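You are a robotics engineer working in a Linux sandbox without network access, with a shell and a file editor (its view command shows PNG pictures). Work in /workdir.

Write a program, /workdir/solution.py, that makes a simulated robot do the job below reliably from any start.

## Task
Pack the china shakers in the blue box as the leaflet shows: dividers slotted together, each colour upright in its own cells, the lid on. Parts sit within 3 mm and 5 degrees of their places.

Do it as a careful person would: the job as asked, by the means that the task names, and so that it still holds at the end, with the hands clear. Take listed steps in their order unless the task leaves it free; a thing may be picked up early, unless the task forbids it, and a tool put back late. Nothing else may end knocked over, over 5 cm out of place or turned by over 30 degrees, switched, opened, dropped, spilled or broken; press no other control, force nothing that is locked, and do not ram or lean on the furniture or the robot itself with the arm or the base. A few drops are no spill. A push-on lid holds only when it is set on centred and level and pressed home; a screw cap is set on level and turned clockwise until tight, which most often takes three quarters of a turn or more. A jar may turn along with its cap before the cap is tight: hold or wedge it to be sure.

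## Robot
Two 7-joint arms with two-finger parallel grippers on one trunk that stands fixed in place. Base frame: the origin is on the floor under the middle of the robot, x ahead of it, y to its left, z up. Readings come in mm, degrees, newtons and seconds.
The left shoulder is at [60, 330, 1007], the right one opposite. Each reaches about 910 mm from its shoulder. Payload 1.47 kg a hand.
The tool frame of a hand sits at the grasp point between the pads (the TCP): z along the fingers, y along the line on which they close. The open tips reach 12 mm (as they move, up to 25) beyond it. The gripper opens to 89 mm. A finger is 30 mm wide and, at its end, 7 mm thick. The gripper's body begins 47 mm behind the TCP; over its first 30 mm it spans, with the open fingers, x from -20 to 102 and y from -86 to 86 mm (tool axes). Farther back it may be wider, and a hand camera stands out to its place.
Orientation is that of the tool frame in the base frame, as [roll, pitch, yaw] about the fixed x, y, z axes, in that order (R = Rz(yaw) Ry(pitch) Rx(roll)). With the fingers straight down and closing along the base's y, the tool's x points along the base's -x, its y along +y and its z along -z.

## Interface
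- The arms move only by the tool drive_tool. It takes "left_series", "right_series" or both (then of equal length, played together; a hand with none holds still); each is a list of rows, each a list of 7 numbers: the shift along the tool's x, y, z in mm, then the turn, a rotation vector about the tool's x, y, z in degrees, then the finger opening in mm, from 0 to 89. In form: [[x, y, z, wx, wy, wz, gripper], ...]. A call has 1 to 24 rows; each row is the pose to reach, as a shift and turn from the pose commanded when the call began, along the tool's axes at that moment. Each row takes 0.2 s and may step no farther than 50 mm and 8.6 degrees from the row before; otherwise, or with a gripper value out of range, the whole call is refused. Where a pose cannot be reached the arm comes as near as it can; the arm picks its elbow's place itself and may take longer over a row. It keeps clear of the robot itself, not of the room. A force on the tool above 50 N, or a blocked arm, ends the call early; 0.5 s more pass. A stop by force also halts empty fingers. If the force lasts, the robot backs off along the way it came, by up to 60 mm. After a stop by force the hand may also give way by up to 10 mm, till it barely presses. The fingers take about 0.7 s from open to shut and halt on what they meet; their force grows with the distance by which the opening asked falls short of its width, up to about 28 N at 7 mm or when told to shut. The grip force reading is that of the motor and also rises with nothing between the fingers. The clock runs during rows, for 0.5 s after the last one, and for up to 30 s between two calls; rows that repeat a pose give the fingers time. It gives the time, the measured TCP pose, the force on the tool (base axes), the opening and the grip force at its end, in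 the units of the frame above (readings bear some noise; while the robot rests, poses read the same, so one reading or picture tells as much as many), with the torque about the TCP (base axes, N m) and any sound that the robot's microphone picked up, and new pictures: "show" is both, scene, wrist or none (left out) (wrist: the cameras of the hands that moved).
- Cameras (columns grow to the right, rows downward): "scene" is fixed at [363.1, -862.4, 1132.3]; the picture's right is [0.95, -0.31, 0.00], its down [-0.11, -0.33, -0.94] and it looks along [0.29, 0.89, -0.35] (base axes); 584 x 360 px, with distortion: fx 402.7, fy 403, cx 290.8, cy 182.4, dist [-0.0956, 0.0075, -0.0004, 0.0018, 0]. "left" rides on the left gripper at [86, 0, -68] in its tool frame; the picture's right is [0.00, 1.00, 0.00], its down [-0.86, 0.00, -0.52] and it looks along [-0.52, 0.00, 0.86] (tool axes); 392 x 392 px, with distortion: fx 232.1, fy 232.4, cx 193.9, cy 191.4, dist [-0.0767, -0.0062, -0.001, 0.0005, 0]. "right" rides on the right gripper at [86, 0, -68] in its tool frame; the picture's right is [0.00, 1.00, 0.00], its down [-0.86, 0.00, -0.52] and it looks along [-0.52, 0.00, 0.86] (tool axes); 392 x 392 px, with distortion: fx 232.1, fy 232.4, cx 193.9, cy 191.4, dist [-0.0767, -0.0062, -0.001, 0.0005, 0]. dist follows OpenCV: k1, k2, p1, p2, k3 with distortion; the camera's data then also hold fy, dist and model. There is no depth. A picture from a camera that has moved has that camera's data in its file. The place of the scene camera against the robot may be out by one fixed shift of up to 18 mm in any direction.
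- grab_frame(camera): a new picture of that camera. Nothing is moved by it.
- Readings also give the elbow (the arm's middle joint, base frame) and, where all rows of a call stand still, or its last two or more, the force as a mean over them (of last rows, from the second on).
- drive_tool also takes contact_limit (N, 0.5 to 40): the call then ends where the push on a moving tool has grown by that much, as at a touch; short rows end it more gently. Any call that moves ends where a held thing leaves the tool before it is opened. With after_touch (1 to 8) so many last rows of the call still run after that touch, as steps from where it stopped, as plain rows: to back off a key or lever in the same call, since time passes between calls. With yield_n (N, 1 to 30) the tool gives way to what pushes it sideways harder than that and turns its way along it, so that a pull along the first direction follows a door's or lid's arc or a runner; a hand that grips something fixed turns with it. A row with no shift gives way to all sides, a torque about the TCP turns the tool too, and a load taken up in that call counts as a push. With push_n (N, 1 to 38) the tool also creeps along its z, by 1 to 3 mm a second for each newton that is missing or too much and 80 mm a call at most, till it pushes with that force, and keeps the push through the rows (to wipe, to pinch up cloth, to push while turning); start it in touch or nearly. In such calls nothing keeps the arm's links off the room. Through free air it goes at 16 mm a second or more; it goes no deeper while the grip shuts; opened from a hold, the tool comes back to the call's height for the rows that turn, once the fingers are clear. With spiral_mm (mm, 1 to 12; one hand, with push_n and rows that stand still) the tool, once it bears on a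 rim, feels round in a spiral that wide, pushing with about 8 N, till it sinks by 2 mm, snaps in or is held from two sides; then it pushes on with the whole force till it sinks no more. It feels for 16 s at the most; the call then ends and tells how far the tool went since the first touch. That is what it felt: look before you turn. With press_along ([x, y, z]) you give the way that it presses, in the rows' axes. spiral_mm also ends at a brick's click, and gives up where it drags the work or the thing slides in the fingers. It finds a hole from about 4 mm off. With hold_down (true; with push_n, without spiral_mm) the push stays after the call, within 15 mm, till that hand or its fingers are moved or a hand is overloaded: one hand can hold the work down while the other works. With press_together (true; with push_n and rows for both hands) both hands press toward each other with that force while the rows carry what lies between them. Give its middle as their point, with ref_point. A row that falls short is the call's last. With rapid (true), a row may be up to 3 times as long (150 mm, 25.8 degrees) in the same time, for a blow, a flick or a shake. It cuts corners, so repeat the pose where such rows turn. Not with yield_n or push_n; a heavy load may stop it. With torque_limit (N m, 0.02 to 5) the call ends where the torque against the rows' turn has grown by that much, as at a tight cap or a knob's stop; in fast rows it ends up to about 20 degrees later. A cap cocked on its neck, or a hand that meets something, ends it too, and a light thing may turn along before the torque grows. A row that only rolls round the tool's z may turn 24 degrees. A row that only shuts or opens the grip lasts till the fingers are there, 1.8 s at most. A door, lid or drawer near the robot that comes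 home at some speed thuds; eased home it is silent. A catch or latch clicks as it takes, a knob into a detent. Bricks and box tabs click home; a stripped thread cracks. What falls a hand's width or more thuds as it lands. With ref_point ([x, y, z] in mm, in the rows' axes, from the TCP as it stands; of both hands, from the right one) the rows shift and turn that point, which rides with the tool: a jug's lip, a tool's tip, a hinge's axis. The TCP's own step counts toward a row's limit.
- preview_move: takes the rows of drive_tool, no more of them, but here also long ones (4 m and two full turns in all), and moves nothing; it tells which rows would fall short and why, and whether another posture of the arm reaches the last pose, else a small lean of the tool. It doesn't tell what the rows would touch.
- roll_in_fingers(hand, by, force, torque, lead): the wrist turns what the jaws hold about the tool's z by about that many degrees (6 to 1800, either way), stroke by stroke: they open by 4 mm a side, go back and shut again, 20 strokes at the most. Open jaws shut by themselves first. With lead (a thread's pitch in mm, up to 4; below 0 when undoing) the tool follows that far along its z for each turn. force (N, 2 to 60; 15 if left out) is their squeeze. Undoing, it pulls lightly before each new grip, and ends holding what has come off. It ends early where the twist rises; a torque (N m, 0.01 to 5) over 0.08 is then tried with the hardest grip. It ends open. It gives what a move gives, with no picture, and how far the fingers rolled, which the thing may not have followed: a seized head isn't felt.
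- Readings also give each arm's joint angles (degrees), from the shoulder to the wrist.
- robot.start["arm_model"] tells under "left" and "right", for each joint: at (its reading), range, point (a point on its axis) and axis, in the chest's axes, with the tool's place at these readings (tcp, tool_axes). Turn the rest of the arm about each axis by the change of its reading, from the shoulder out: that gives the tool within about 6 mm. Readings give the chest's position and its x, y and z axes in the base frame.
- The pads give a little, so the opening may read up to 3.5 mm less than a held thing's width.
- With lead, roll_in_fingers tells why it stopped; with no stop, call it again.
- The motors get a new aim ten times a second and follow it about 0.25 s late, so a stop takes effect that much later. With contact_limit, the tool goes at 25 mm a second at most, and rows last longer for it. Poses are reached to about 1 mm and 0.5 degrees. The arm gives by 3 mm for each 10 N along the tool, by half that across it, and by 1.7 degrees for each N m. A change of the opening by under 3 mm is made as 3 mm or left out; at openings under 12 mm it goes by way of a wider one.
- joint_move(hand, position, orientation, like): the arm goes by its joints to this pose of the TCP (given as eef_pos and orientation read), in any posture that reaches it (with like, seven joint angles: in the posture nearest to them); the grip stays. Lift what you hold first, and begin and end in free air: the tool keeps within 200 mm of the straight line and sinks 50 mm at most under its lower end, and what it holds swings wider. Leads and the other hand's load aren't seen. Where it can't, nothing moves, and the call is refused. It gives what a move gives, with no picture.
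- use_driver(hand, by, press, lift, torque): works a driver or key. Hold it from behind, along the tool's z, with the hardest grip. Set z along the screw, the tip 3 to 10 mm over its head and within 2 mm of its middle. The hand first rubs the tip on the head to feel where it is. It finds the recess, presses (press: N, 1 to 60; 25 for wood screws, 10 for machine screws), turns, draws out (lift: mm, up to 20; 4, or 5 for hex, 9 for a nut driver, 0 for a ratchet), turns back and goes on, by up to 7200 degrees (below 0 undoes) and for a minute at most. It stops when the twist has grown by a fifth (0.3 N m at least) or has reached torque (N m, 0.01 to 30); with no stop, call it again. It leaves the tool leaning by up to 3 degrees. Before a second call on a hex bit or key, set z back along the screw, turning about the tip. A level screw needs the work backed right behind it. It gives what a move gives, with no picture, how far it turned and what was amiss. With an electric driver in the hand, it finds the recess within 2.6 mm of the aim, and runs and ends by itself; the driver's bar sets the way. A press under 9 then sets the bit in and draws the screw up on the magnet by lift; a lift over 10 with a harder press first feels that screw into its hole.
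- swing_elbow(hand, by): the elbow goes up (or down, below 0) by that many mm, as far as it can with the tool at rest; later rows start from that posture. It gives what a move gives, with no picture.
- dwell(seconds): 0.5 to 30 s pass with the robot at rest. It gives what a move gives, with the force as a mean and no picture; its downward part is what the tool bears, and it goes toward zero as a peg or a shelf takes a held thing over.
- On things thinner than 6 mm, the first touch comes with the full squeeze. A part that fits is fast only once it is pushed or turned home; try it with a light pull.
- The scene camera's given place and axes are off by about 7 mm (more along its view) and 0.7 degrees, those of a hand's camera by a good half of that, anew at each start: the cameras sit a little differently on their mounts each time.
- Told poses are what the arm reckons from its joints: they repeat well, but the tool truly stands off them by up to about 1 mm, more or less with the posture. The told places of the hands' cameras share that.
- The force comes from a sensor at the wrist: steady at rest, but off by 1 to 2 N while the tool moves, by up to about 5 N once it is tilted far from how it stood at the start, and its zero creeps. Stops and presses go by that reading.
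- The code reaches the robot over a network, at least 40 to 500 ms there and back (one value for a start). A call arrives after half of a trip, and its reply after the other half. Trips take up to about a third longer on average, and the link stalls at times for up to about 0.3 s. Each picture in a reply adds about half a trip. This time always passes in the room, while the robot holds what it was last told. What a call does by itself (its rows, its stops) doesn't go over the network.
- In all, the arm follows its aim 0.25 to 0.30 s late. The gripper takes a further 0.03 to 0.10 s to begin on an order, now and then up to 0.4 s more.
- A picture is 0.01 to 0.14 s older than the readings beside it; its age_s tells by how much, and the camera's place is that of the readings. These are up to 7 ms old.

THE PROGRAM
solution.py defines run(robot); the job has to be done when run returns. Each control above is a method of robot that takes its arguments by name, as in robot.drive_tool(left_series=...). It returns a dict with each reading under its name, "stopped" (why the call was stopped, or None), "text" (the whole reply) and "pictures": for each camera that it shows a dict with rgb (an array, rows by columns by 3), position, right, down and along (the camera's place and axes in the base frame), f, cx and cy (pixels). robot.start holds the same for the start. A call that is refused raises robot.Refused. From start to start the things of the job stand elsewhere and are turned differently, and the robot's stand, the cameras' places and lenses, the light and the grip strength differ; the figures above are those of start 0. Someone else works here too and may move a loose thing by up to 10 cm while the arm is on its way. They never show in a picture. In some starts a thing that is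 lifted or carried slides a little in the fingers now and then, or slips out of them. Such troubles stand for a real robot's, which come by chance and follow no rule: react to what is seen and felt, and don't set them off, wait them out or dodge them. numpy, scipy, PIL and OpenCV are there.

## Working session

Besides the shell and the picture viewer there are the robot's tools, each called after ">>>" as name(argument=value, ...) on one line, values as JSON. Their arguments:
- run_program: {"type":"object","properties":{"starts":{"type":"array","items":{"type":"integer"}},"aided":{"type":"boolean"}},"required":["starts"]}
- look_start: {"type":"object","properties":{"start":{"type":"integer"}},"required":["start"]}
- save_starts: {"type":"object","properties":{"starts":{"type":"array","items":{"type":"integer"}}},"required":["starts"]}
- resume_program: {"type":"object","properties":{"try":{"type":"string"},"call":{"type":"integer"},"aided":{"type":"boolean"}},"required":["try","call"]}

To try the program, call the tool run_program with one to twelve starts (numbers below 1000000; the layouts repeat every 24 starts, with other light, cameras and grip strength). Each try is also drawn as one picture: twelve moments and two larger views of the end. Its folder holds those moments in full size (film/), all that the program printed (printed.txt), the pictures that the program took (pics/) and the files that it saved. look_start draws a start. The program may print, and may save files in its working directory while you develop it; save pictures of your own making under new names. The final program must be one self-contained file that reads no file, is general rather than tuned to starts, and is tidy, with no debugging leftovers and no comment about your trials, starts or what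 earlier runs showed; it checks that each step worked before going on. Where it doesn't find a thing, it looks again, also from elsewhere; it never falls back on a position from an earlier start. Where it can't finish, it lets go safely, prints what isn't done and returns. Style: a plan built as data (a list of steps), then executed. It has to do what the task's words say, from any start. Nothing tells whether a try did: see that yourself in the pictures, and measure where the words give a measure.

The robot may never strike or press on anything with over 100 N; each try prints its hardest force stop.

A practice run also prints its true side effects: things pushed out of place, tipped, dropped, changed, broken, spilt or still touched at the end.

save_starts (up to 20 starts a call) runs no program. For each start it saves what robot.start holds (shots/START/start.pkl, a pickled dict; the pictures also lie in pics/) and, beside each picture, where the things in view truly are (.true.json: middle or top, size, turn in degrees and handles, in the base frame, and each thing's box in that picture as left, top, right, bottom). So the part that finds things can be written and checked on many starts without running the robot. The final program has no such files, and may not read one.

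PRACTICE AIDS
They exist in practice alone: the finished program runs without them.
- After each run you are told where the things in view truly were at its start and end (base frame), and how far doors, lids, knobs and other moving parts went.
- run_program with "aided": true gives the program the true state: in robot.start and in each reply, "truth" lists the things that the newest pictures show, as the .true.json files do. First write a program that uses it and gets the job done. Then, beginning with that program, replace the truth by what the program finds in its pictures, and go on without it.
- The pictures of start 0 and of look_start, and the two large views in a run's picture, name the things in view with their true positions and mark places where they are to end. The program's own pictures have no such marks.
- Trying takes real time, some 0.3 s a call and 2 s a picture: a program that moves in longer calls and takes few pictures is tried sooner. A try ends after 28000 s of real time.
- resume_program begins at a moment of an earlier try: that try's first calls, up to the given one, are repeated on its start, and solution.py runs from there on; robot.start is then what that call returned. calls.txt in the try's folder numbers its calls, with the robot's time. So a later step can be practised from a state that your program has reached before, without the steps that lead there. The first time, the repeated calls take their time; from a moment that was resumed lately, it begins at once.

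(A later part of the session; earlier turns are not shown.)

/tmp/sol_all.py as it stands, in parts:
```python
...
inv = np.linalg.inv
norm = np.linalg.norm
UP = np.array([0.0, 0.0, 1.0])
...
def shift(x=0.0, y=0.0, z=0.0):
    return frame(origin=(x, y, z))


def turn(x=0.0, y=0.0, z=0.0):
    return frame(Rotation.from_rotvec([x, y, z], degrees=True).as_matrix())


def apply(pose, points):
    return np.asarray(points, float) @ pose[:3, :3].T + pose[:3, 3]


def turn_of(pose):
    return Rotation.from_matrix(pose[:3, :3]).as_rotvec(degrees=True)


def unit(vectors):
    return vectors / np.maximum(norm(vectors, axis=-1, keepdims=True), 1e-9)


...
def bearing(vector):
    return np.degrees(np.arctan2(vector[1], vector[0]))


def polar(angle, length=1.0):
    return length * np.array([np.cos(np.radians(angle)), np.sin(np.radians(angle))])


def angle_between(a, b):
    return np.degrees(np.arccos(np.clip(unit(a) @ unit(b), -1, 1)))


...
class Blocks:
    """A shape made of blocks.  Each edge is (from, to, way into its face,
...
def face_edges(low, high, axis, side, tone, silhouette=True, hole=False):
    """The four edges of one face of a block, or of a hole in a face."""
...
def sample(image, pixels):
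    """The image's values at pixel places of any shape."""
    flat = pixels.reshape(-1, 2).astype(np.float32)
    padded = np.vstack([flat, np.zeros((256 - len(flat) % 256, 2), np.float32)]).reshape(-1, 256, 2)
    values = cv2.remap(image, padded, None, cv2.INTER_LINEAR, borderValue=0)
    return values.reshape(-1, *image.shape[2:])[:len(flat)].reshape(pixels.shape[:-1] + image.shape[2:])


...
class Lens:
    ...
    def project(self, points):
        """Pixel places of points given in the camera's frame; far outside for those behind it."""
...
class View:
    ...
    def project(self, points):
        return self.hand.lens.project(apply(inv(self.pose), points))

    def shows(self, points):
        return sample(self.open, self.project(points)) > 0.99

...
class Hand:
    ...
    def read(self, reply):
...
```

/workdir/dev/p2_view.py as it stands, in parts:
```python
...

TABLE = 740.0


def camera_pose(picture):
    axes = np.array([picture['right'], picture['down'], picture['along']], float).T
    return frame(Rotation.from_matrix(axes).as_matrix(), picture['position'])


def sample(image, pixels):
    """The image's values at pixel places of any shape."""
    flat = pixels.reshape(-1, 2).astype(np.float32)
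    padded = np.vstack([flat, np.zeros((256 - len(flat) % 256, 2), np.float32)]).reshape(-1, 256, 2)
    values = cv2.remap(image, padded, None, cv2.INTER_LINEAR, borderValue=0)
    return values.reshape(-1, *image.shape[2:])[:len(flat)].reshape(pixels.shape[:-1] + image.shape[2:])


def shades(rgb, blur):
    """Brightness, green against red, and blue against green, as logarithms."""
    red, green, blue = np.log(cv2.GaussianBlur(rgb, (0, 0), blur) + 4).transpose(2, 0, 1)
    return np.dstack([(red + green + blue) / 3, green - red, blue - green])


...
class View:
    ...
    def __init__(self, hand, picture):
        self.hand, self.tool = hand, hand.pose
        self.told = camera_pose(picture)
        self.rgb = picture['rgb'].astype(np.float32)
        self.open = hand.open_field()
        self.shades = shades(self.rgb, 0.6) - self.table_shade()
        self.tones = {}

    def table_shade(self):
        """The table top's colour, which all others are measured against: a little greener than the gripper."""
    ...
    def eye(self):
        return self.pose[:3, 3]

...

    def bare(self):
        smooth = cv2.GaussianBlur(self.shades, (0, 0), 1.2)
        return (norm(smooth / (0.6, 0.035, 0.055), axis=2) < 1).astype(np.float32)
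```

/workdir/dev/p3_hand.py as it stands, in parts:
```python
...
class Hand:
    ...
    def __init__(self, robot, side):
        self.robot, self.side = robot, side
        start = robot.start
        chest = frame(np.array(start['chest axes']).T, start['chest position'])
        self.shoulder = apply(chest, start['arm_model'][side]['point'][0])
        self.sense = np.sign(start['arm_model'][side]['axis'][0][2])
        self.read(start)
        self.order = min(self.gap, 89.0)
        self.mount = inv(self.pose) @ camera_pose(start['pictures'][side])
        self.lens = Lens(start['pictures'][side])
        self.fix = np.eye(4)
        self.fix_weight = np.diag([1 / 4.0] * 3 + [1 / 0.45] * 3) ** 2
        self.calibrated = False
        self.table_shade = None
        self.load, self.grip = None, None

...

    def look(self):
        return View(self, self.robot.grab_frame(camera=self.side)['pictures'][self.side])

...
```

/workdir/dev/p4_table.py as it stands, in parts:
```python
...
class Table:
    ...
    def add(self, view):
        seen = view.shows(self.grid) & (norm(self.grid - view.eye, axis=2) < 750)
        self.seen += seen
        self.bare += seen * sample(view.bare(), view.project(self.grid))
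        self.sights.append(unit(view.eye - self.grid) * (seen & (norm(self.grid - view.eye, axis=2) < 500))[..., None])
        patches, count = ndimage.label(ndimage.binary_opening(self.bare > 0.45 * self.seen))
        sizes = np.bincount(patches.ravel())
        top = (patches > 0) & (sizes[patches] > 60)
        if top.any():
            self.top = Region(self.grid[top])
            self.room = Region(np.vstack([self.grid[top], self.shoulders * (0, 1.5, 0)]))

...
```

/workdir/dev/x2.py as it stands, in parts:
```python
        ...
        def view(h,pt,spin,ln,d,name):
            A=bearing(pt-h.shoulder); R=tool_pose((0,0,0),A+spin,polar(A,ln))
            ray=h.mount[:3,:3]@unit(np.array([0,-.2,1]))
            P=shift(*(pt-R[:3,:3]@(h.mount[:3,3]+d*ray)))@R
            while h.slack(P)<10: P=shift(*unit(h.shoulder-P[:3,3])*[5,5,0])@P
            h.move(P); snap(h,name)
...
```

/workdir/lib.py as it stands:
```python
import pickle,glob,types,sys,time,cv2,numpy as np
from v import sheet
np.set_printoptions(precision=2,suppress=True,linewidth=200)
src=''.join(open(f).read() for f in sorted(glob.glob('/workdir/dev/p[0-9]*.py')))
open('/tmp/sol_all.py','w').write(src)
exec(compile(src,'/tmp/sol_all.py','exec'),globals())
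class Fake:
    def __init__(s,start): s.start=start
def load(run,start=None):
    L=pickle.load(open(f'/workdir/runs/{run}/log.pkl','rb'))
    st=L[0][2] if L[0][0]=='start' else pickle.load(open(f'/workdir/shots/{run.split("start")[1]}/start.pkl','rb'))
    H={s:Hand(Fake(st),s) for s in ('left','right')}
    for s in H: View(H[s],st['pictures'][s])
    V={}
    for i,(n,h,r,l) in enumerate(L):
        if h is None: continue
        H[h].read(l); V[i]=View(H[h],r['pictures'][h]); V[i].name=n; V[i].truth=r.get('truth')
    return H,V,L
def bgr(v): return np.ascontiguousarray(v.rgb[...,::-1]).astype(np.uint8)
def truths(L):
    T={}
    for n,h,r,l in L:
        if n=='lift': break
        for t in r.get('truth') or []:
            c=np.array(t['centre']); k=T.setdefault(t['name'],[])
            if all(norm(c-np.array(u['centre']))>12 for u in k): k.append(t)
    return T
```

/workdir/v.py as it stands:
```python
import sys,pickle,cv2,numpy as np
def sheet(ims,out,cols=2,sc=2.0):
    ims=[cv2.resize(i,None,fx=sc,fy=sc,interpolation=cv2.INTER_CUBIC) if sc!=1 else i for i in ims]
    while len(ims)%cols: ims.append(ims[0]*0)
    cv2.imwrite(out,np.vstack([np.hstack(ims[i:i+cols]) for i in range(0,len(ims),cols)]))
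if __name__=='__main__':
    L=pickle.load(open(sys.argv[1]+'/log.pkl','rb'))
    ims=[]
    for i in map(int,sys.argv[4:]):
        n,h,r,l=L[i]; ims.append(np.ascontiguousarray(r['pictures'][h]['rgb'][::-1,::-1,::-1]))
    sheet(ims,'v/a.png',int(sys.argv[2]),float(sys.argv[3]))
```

```bash
cd /workdir && cat >> lib.py <<'E'
class Plot:
    def __init__(s,xr,yr,step=(.2,.2),n=700):
        s.xr,s.yr,s.n=xr,yr,n; s.im=np.full((n,n,3),255,np.uint8)
        for x in np.arange(np.ceil(xr[0]/step[0])*step[0],xr[1],step[0]):
            u=int(s.uv(x,0)[0]); s.im[:,u]=215; cv2.putText(s.im,f'{x:.3g}' if abs(x)>1e-6 else '0',(u+1,n-4),0,.35,(0,0,0))
        for y in np.arange(np.ceil(yr[0]/step[1])*step[1],yr[1],step[1]):
            u=int(s.uv(0,y)[1]); s.im[min(u,n-1)]=215; cv2.putText(s.im,f'{y:.3g}' if abs(y)>1e-6 else '0',(1,u-2),0,.35,(0,0,0))
    def uv(s,x,y): return (x-s.xr[0])/(s.xr[1]-s.xr[0])*s.n,(s.yr[1]-y)/(s.yr[1]-s.yr[0])*s.n
    def dots(s,x,y,c,r=1):
        for u,v in zip(*s.uv(np.array(x),np.array(y))): cv2.circle(s.im,(int(u),int(v)),r,c,-1)
COL={'red':(0,0,255),'yellow':(0,200,220),'blue':(255,0,0),'green':(0,170,0),'white':(255,0,255),'black':(0,0,0),'cream':(220,220,0),'card':(20,70,140),'navy':(120,40,0),'wood':(100,170,255),'tab':(80,0,140),'table':(150,150,150)}
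E
cat > t.py <<'E'
from lib import *
ax=[Plot((-1.8,1.4),(-2.2,1.4)),Plot((-1.6,1),(-1.8,1.4)),Plot((-1.6,1),(-2.2,1.4)),Plot((-.5,.3),(-.5,.3),(.1,.1))]
rng=np.random.default_rng(0)
for s in range(24,36):
    H,V,L=load(f'010_start{s}'); T=truths(L)
    print(s,[len(v) for k,v in T.items()],end=' ')
    for v in V.values():
        if v.name=='lift': continue
        def add(P,c):
            P=P[v.shows(P)&(norm(P-v.eye,axis=1)<450)]; x=sample(v.shades,v.project(P))
            for a,(i,j) in zip(ax,((1,2),(0,1),(0,2),(1,2))): a.dots(x[:,i],x[:,j],COL[c])
        for k,ts in T.items():
            for t in ts:
                c=np.array(t['centre'])
                if 'china' in k: add(c+rng.uniform(-6,6,(2,3))+[0,0,6*(t['tilt']<30)],k.split()[0])
                elif 'box' in k: add(c+rng.uniform(-50,50,(3,3))*[1,1,0]+[0,0,22],'cream')
                else: add(c+rng.uniform(-60,60,(1,1))*np.r_[polar(t['yaw']),0]+[0,0,5],'card')
sheet([a.im for a in ax],'v/a.png',2,1)
E
python3 t.py
```

```text
24 [1, 2, 3, 2, 2, 2, 2, 2] 25 [1, 2, 3, 2, 2, 2, 2, 2] 26 [1, 2, 3, 2, 2, 2, 2, 2] 27 [1, 2, 3, 2, 2, 2, 2, 2] 28 [1, 2, 3, 2, 2, 2, 2, 2] 29 [1, 2, 3, 2, 2, 2, 2, 2] 30 [1, 2, 3, 2, 2, 2, 2, 2] 31 [1, 2, 3, 2, 2, 2, 2, 2] 32 [1, 2, 3, 2, 2, 2, 2, 2] 33 [1, 2, 3, 2, 2, 2, 2, 2] 34 [1, 2, 3, 2, 2, 2, 2, 2] 35 [1, 2, 3, 2, 2, 2, 2, 2] 
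```

View /workdir/v/a.png

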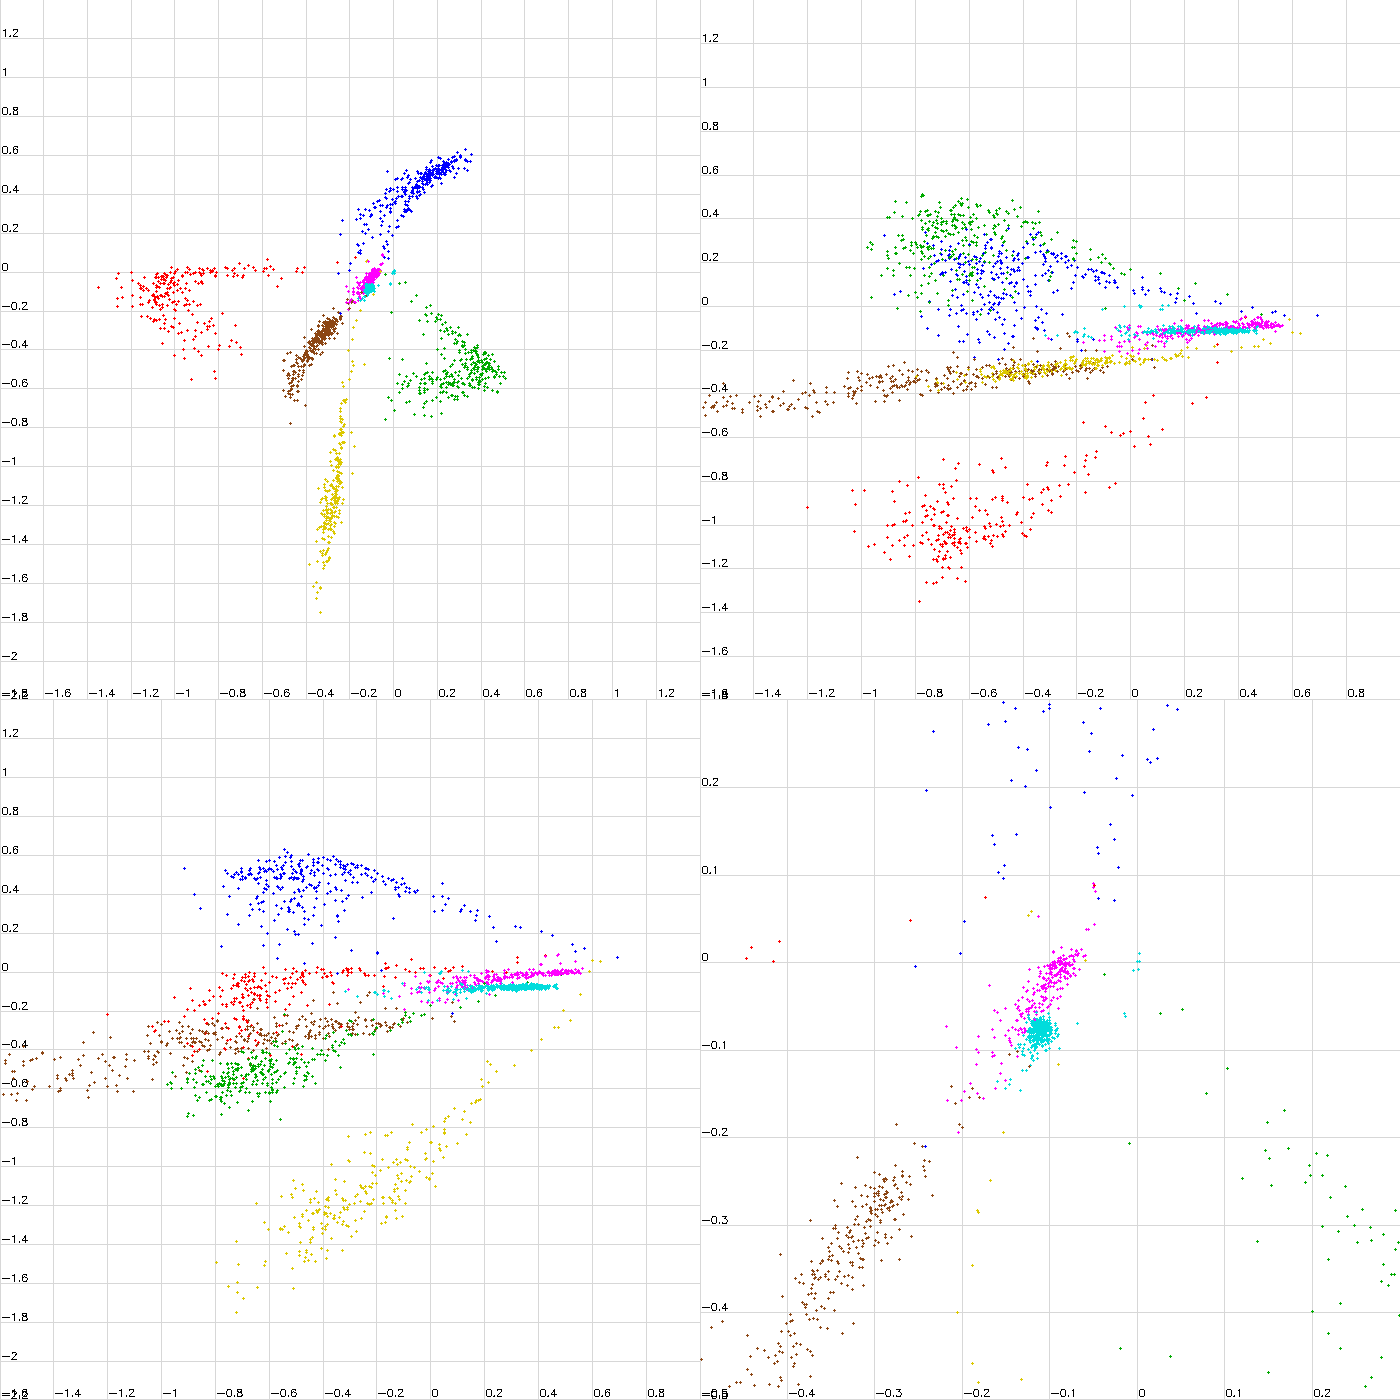

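```bash
cd /workdir && python3 - <<'E'
s=open('/workdir/dev/p2_view.py').read()
s=s.replace('''TABLE = 740.0
''','''TABLE = 740.0

# Ranges of brightness, green against red and blue against green, measured against the table top.
TONES = {
    'table': ((-0.5, 0.5), (-0.04, 0.04), (-0.06, 0.06)),
    'red': ((-1.6, 0.4), (-3.0, -0.62), (-0.52, 0.2)),
    'yellow': ((-1.0, 0.7), (-0.48, -0.1), (-3.0, -0.66)),
    'blue': ((-1.15, 0.4), (-0.3, 0.45), (0.26, 2.0)),
    'green': ((-1.5, 0.3), (-0.1, 2.0), (-2.0, -0.22)),
    'white': ((-0.25, 2.0), (-0.2, -0.05), (-0.17, 0.14)),
    'black': ((-4.0, -0.42), (-0.32, 0.0), (-0.27, 0.18)),
    'cream': ((-0.5, 2.0), (-0.18, -0.06), (-0.2, -0.03)),
    'navy': ((-4.0, -0.45), (0.06, 0.8), (0.04, 0.42)),
    'wood': ((-2.5, 0.5), (-0.55, -0.2), (-0.68, -0.17)),
    'card': ((-2.5, -0.4), (-0.58, -0.22), (-0.7, -0.17)),
    'tab': ((-2.0, -0.3), (-0.75, -0.3), (-0.22, 0.05)),
}
''')
a=s.index("    def bare(self)")
s=s[:a]+'''    def tone(self, name):
        """How well each pixel has this tone, from 0 to 1."""
        if name not in self.tones:
            low, high = np.array(TONES[name], np.float32).T
            soft = np.minimum((high - low) / 2, (0.2, 0.08, 0.08)).astype(np.float32)
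            within = np.minimum(self.shades - low, high - self.shades) / soft + 0.5
            self.tones[name] = within.clip(0, 1).min(2)
        return self.tones[name]

    def tone_at(self, name, points):
        return sample(self.tone(name), self.project(points))
'''
s=s.replace("self.shades = shades(self.rgb, 0.6) - self.table_shade()","self.shades = (shades(self.rgb, 0.7) - self.table_shade()).astype(np.float32)")
open('/workdir/dev/p2_view.py','w').write(s)
s=open('/workdir/dev/p4_table.py').read()
s=s.replace("sample(view.bare(), view.project(self.grid))","view.tone_at('table', self.grid)")
open('/workdir/dev/p4_table.py','w').write(s)
E
cat >> lib.py <<'E'
def tonemap(v):
    o=np.zeros((392,392,3))+60.
    for k in ('table','wood','card','tab','white','cream','black','navy','red','yellow','blue','green'):
        t=v.tone(k)[...,None]; o=o*(1-t)+t*np.array(COL[k])
    return o.astype(np.uint8)
E
cat > t.py <<'E'
from lib import *
ims=[]
for s,ii in ((27,(2,5,6)),(33,(2,5,13)),(34,(2,5,3))):
    H,V,L=load(f'010_start{s}')
    ims+=[bgr(V[i]) for i in ii][:2]+[tonemap(V[i]) for i in ii][:2]
sheet(ims,'v/a.png',4,1.2)
E
python3 t.py
```

```text
(no output)
```

View /workdir/v/a.png

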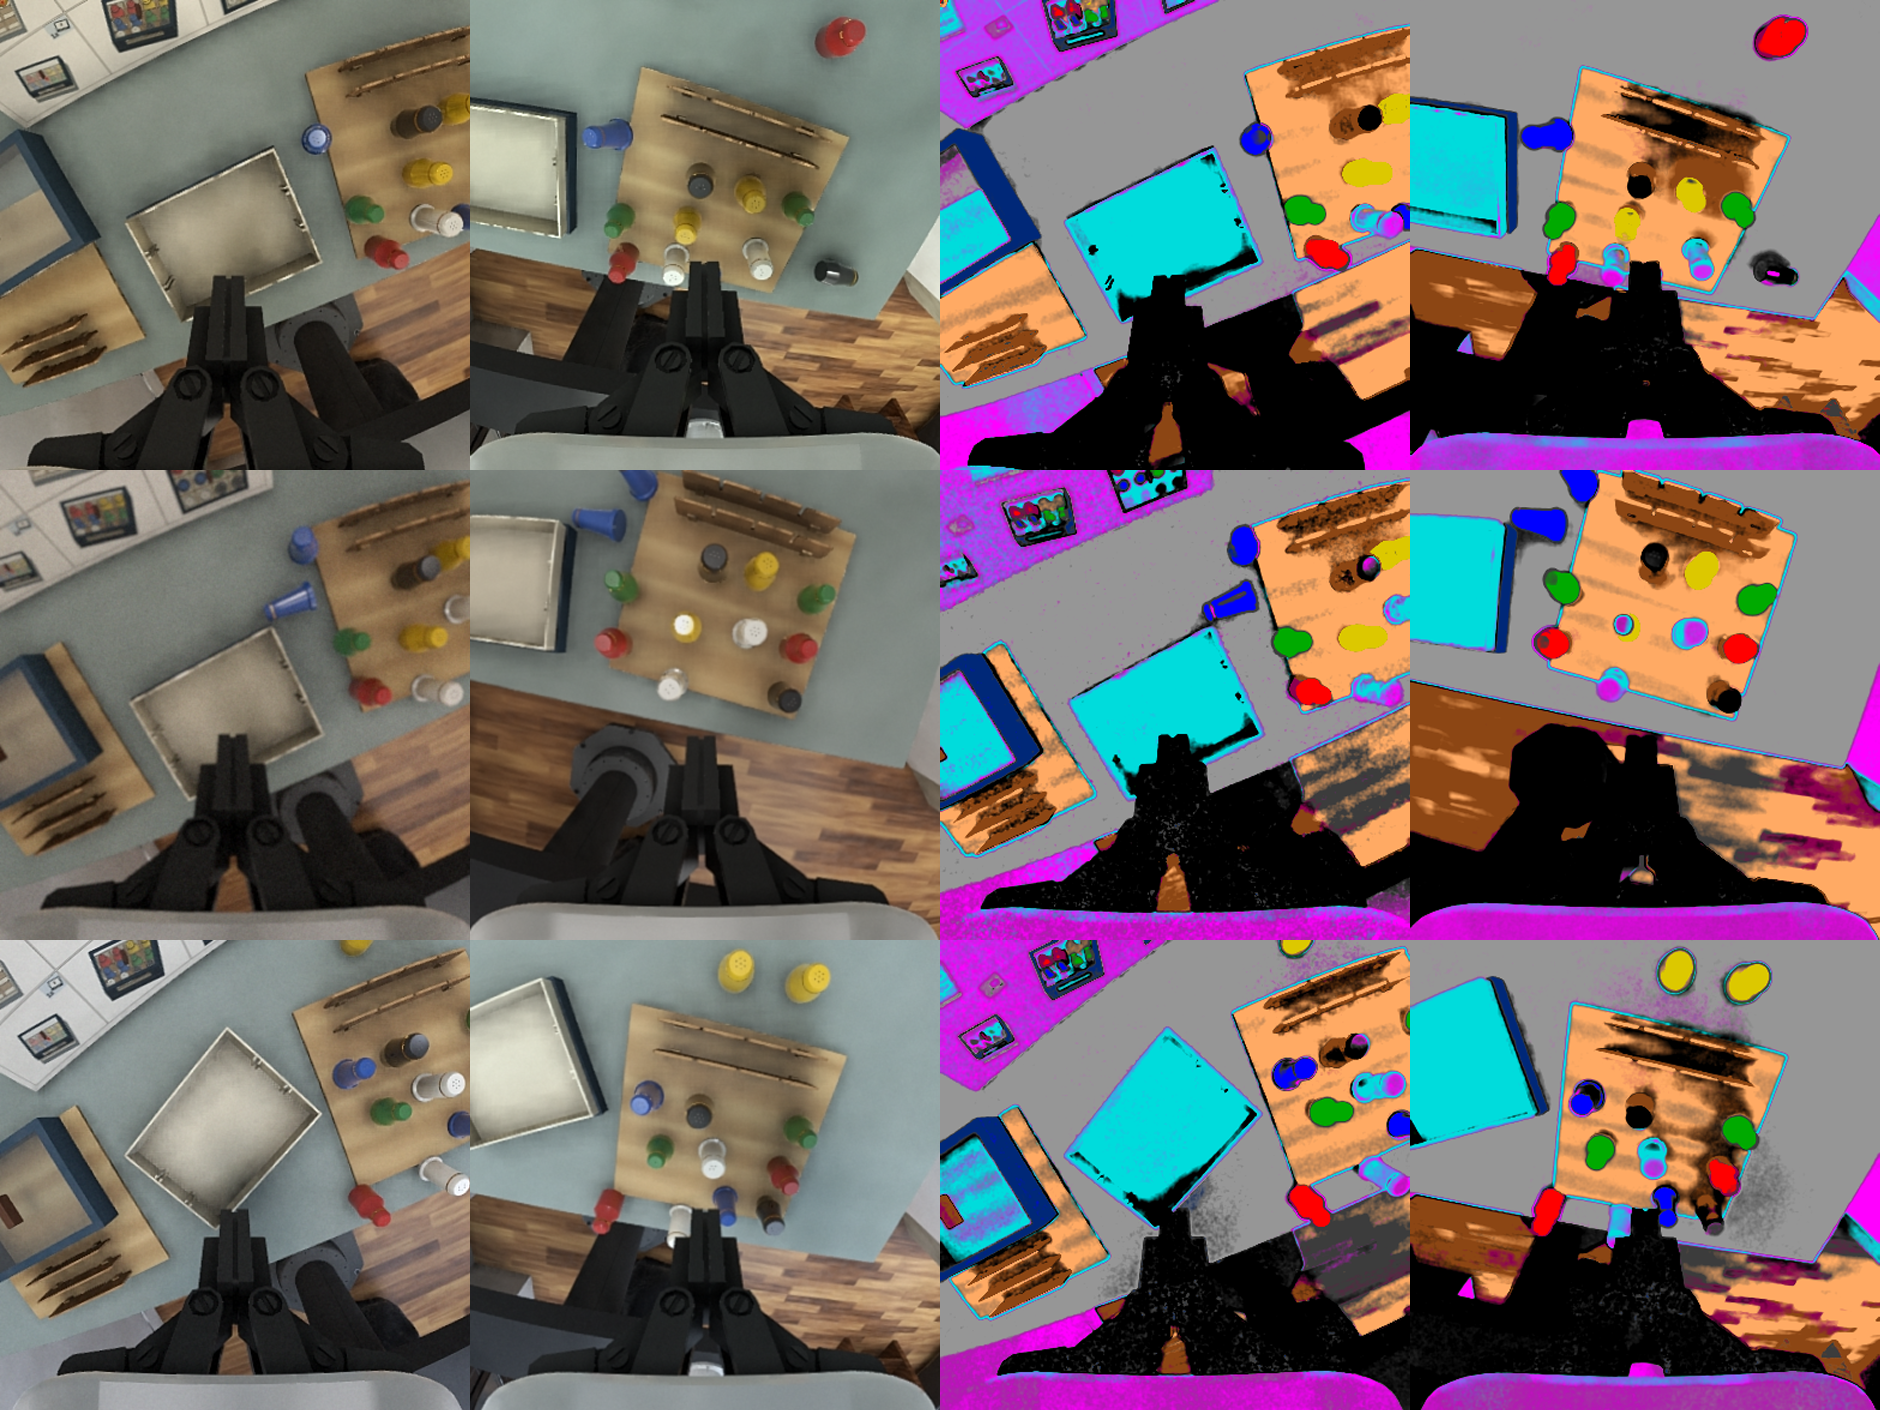

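```bash
cd /workdir && cat > dev/p5_fit.py <<'E'


# --------------------------------------------------------------------------
# Fitting shapes to pictures
# --------------------------------------------------------------------------

# For each kind of edge: the tone on its inner side, and whether that side is the lighter (1) or darker (-1) one.
EDGES = {'rim': ('pale', 1), 'crest': ('wood', 1), 'card': ('wood', -1), 'navy': ('navy', 0), 'tab': ('tab', 0),
         'red': ('red', 0), 'yellow': ('yellow', 0), 'blue': ('blue', 0), 'green': ('green', 0),
         'white': ('white', 0), 'black': ('black', -1)}

Trace = namedtuple('Trace', 'thing view points normals places scores')


class Thing:
    def __init__(self, name, shape, pose):
        self.name, self.shape, self.pose = name, shape, pose

    @property
    def middle(self):
        return apply(self.pose, self.shape.middle)

    @property
    def tilt(self):
        return angle_between(self.pose[:3, 2], UP)

    def at(self, pose):
        return Thing(self.name, self.shape, pose)

    def distance(self, points):
        return self.shape.distance(apply(inv(self.pose), points))

    def hides(self, points, eye):
        rays = unit(points - eye)
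        hidden = norm(np.cross(rays, self.middle - eye), axis=1) < self.shape.radius
        if hidden.any():
            back = inv(self.pose)
            hidden[hidden] = self.shape.hides(apply(back, points[hidden]), apply(back, eye))
        return hidden

    def nudge(self, twist):
        """Shift, and turn about the middle, in the thing's own axes."""
        middle = self.shape.middle
        self.pose = self.pose @ shift(*middle + twist[:3]) @ turn(*twist[3:]) @ shift(*-middle)


def visible(points, view, others):
    seen = view.shows(points)
    for other in others:
        if seen.any():
            seen[seen] = ~other.hides(points[seen], view.eye)
    return seen


def trace(thing, view, others, reach):
    """The three likeliest edges across each point of the thing's outline, within `reach` pixels."""
    outline = thing.shape.outline(apply(inv(thing.pose), view.eye))
    seen = visible(apply(thing.pose, outline.points), view, [other for other in others if other is not thing])
    if seen.sum() < 6:
        return None
    points, tangents, inward, kinds = (part[seen] for part in outline)
    pixels, along, into = (view.project(apply(thing.pose, points + step)) for step in (0, tangents / 2, inward / 2))
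    along = unit(along - pixels)
    normals = along[:, ::-1] * (1, -1)
    normals *= np.where((normals * (into - pixels)).sum(1, keepdims=True) < 0, -1, 1)
    offsets = np.arange(-reach - 3, reach + 3.1, 0.5)
    grid = (pixels[:, None, None] + normals[:, None, None] * offsets[:, None, None]
            + along[:, None, None] * np.array([[-1], [0], [1]]))
    slopes = ndimage.gaussian_filter1d(sample(view.rgb, grid).mean(2), 1.3, axis=1, order=1)
    contrast, lighter = norm(slopes, axis=2), slopes.sum(2)
    scores = contrast / (contrast + 4)
    for kind in set(kinds):
        tone, sign = EDGES[kind]
        rows = kinds == kind
        share = sample(view.tone(tone), grid[rows, :, 1])
        inner = np.maximum(np.roll(share, -2, 1), np.roll(share, -4, 1))
        outer = np.minimum(np.roll(share, 3, 1), np.roll(share, 5, 1))
        scores[rows] *= (0.15 + 0.85 * inner) * (np.where(sign * lighter[rows] > 0, 1, 0.1) if sign else 1 - 0.6 * outer)
    scores *= (contrast > np.roll(contrast, 1, 1)) & (contrast >= np.roll(contrast, -1, 1)) & (np.abs(offsets) <= reach)
    best = np.argsort(-scores, axis=1)[:, :3]
    before, peak, after = (np.take_along_axis(np.roll(contrast, k, 1), best, 1) for k in (1, 0, -1))
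    exact = offsets[best] + 0.25 * np.clip((after - before) / np.maximum(2 * peak - before - after, 1e-6), -1, 1)
    return Trace(thing, view, points, normals, (normals * pixels).sum(1, keepdims=True) + exact,
                 np.take_along_axis(scores, best, 1))


def misses(found, spread):
    """For each point of a trace, the way in pixels to its edge, and that edge's weight."""
    pixels = found.view.project(apply(found.thing.pose, found.points))
    ways = found.places - (found.normals * pixels).sum(1, keepdims=True)
    weights = found.scores / (1 + (ways / spread) ** 2) ** 2
    best = weights.argmax(1)[:, None]
    return np.take_along_axis(ways, best, 1)[:, 0], np.take_along_axis(weights, best, 1)[:, 0]


def levers(found):
    """How each point's place across its edge changes with the thing's pose and with the camera's."""
    pose, camera = found.thing.pose, found.view.pose
    points = apply(inv(camera) @ pose, found.points)
    moved = found.view.hand.lens.project(points + 0.1 * np.vstack([np.zeros(3), np.eye(3)])[:, None])
    slope = ((moved[1:] - moved[0]) * found.normals).sum(-1).T / 0.1
    own = slope @ camera[:3, :3].T @ pose[:3, :3]
    return (np.hstack([own, np.radians(np.cross(found.points - found.thing.shape.middle, own))]),
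            -np.hstack([slope, np.radians(np.cross(points, slope))]))


def fit(freedom, views, others=(), reaches=(6, 3, 2), hands=()):
    """Move things, each by about its six `freedom` values, and the cameras of `hands`, till outlines lie on edges."""
    movers = list(freedom) + list(hands)
    slots = {mover: np.arange(6 * k, 6 * k + 6) for k, mover in enumerate(movers)}
    stiffness = np.concatenate([freedom.get(mover, MOUNT_DOUBT) for mover in movers]) ** -2.0
    moved = np.zeros(len(stiffness))
    for hand in hands:
        moved[slots[hand]] = np.r_[hand.fix[:3, 3], turn_of(hand.fix)]
    for reach in reaches:
        traces = [trace(thing, view, others, reach) for thing in freedom for view in views]
        traces = [found for found in traces if found]
        for spread in (reach, 0.7 * reach, 0.5 * reach, 0.5 * reach):
            normal, pull = np.diag(stiffness), -stiffness * moved
            for found in traces:
                ways, weights = misses(found, spread)
                weights = weights * min(1.0, np.sqrt(40 / len(ways)))
                parts = [(slots[mover], lever) for mover, lever in zip((found.thing, found.view.hand), levers(found))
                         if mover in slots]
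                index, lever = (np.hstack(part) for part in zip(*parts))
                normal[np.ix_(index, index)] += lever.T @ (lever * weights[:, None])
                pull[index] += lever.T @ (ways * weights)
            step = np.linalg.solve(normal, pull)
            moved += step
            for mover in movers:
                mover.nudge(step[slots[mover]])


def support(thing, views, others=()):
    """The share of the thing's outline that lies on fitting edges, and the number of points that tell so."""
    traces = [trace(thing, view, others, 2) for view in views]
    weights = np.concatenate([misses(found, 1.8)[1] for found in traces if found] or [[]])
    return (np.minimum(weights / 0.4, 1).mean() if len(weights) else 0.0), len(weights)


MOUNT_DOUBT = (4.0, 4.0, 4.0, 0.5, 0.5, 0.5)
ON_TABLE = (20.0, 20.0, 0.01, 0.001, 0.001, 10.0)
LOOSE = (20.0, 20.0, 10.0, 10.0, 10.0, 10.0)
E
python3 - <<'E'
s=open('/workdir/dev/p3_hand.py').read()
s=s.replace('''        self.fix_weight = np.diag([1 / 4.0] * 3 + [1 / 0.45] * 3) ** 2
        self.calibrated = False
''','')
s=s.replace('''    def look(self):''','''    def nudge(self, twist):
        """Correct the camera's place on its mount."""
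        self.fix = self.fix @ shift(*twist[:3]) @ turn(*twist[3:])

    def look(self):''')
open('/workdir/dev/p3_hand.py','w').write(s)
s=open('/workdir/dev/p2_view.py').read()
s=s.replace("""    'navy': (""","""    'pale': ((-0.6, 2.0), (-0.22, -0.02), (-0.22, 0.1)),
    'navy': (""").replace("'black': ((-4.0, -0.42), (-0.32, 0.0), (-0.27, 0.18))","'black': ((-4.0, -0.42), (-0.42, 0.03), (-0.42, 0.18))")
open('/workdir/dev/p2_view.py','w').write(s)
E
cat >> lib.py <<'E'
def draw(v,things,sc=3,others=(),im=None):
    a=cv2.resize(bgr(v),None,fx=sc,fy=sc,interpolation=cv2.INTER_CUBIC) if im is None else im
    for t in things:
        f=trace(t,v,others,2)
        if f:
            uv=v.project(apply(t.pose,f.points)); w=misses(f,1.8)[1]
            for p,x in zip(uv,w): cv2.circle(a,tuple(((p+.5)*sc*16-8).astype(int)),10 if sc<2.5 else 18,(0,255,0) if x>.3 else (0,0,255) if x<.1 else (0,255,255),-1,cv2.LINE_AA,4)
    return a
def crop(v,things,pt,r,size=400,others=(),dots=True):
    c=v.project(np.array(pt,float)); rp=r*232/max(apply(inv(v.pose),pt)[2],30); sc=size/(2*rp)
    M=np.array([[sc,0,size/2-sc*c[0]],[0,sc,size/2-sc*c[1]]]); a=cv2.warpAffine(bgr(v),M,(size,size),flags=cv2.INTER_CUBIC)
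    for t in things if dots else ():
        f=trace(t,v,others,2)
        if f:
            uv=v.project(apply(t.pose,f.points)); w=misses(f,1.8)[1]
            for p,x in zip(uv@M[:,:2].T+M[:,2],w): cv2.circle(a,tuple((p*16).astype(int)),18,(0,255,0) if x>.3 else (0,0,255) if x<.1 else (0,255,255),-1,cv2.LINE_AA,4)
    return a
def xyyaw(T): return np.r_[T[:3,3],bearing(T[:3,0])]
E
cat > t.py <<'E'
from lib import *
def boxshape(a=102,b=78,ai=99.5,bi=75.5,H=46,A=105,B=81,hb=30):
    walls=[((-a,-b,0),(-ai,b,H)),((ai,-b,0),(a,b,H)),((-a,-b,0),(a,-bi,H)),((-a,bi,0),(a,b,H))]
    e=face_edges((-a,-b,0),(a,b,H),2,1,'rim',False)+face_edges((-ai,-bi,0),(ai,bi,H),2,1,'rim',False,True)
    return Blocks(walls,e)
H,V,L=load('006_start13'); T=truths(L); t=T['blue shaker box'][0]; print(t)
print([(i,v.name,v.hand.side[0]) for i,v in V.items()])
box=Thing('box',boxshape(),shift(*t['centre'][:2],740)@turn(z=t['yaw']))
vs=[V[i] for i in V if i<=16]
t0=time.time()
fit({box:ON_TABLE},vs,reaches=(10,6,3,2),hands=list({v.hand for v in vs})); print(time.time()-t0)
print(xyyaw(box.pose),[(h.side,h.fix[:3,3],turn_of(h.fix)) for h in H.values()],[round(support(box,[v])[0],2) for v in vs])
sheet([draw(v,[box],1.2) for v in vs[:16]],'v/a.png',4,1)
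E
python3 t.py
```

```text
{'name': 'blue shaker box', 'centre': [605.0, 97.0, 763.0], 'size': [210.0, 162.0, 46.0], 'yaw': -98.0, 'tilt': 0, 'foot_top_z': [740.0, 786.0]}
[(0, 'box', 'l'), (1, 'box', 'l'), (2, 'box', 'l'), (3, 'box', 'l'), (4, 'box', 'l'), (5, 'box', 'l'), (6, 'box', 'l'), (7, 'box', 'l'), (8, 'end', 'l'), (9, 'end', 'l'), (10, 'end', 'l'), (11, 'end', 'l'), (12, 'box', 'l'), (13, 'end', 'l'), (14, 'end', 'l'), (15, 'end', 'l'), (16, 'end', 'l'), (17, 'grip', 'r'), (18, 'grip', 'r'), (19, 'grip60', 'r'), (20, 'own60', 'l'), (21, 'grip40', 'r'), (22, 'own40', 'l'), (23, 'grip25', 'r'), (24, 'own25', 'l'), (25, 'grip12', 'r'), (26, 'own12', 'l'), (27, 'grip0', 'r'), (28, 'own0', 'l')]
0.4376499652862549
[604.74  96.45 740.   -97.44] [('left', array([-2.59, -3.21, -5.8 ]), array([-0.11, -0.1 ,  0.03])), ('right', array([0., 0., 0.]), array([0., 0., 0.]))] [np.float64(0.99), np.float64(0.96), np.float64(0.99), np.float64(1.0), np.float64(1.0), np.float64(1.0), np.float64(1.0), np.float64(0.99), np.float64(0.98), np.float64(0.98), np.float64(0.96), np.float64(0.98), np.float64(1.0), np.float64(1.0), np.float64(0.97), np.float64(0.98), np.float64(0.98)]
```

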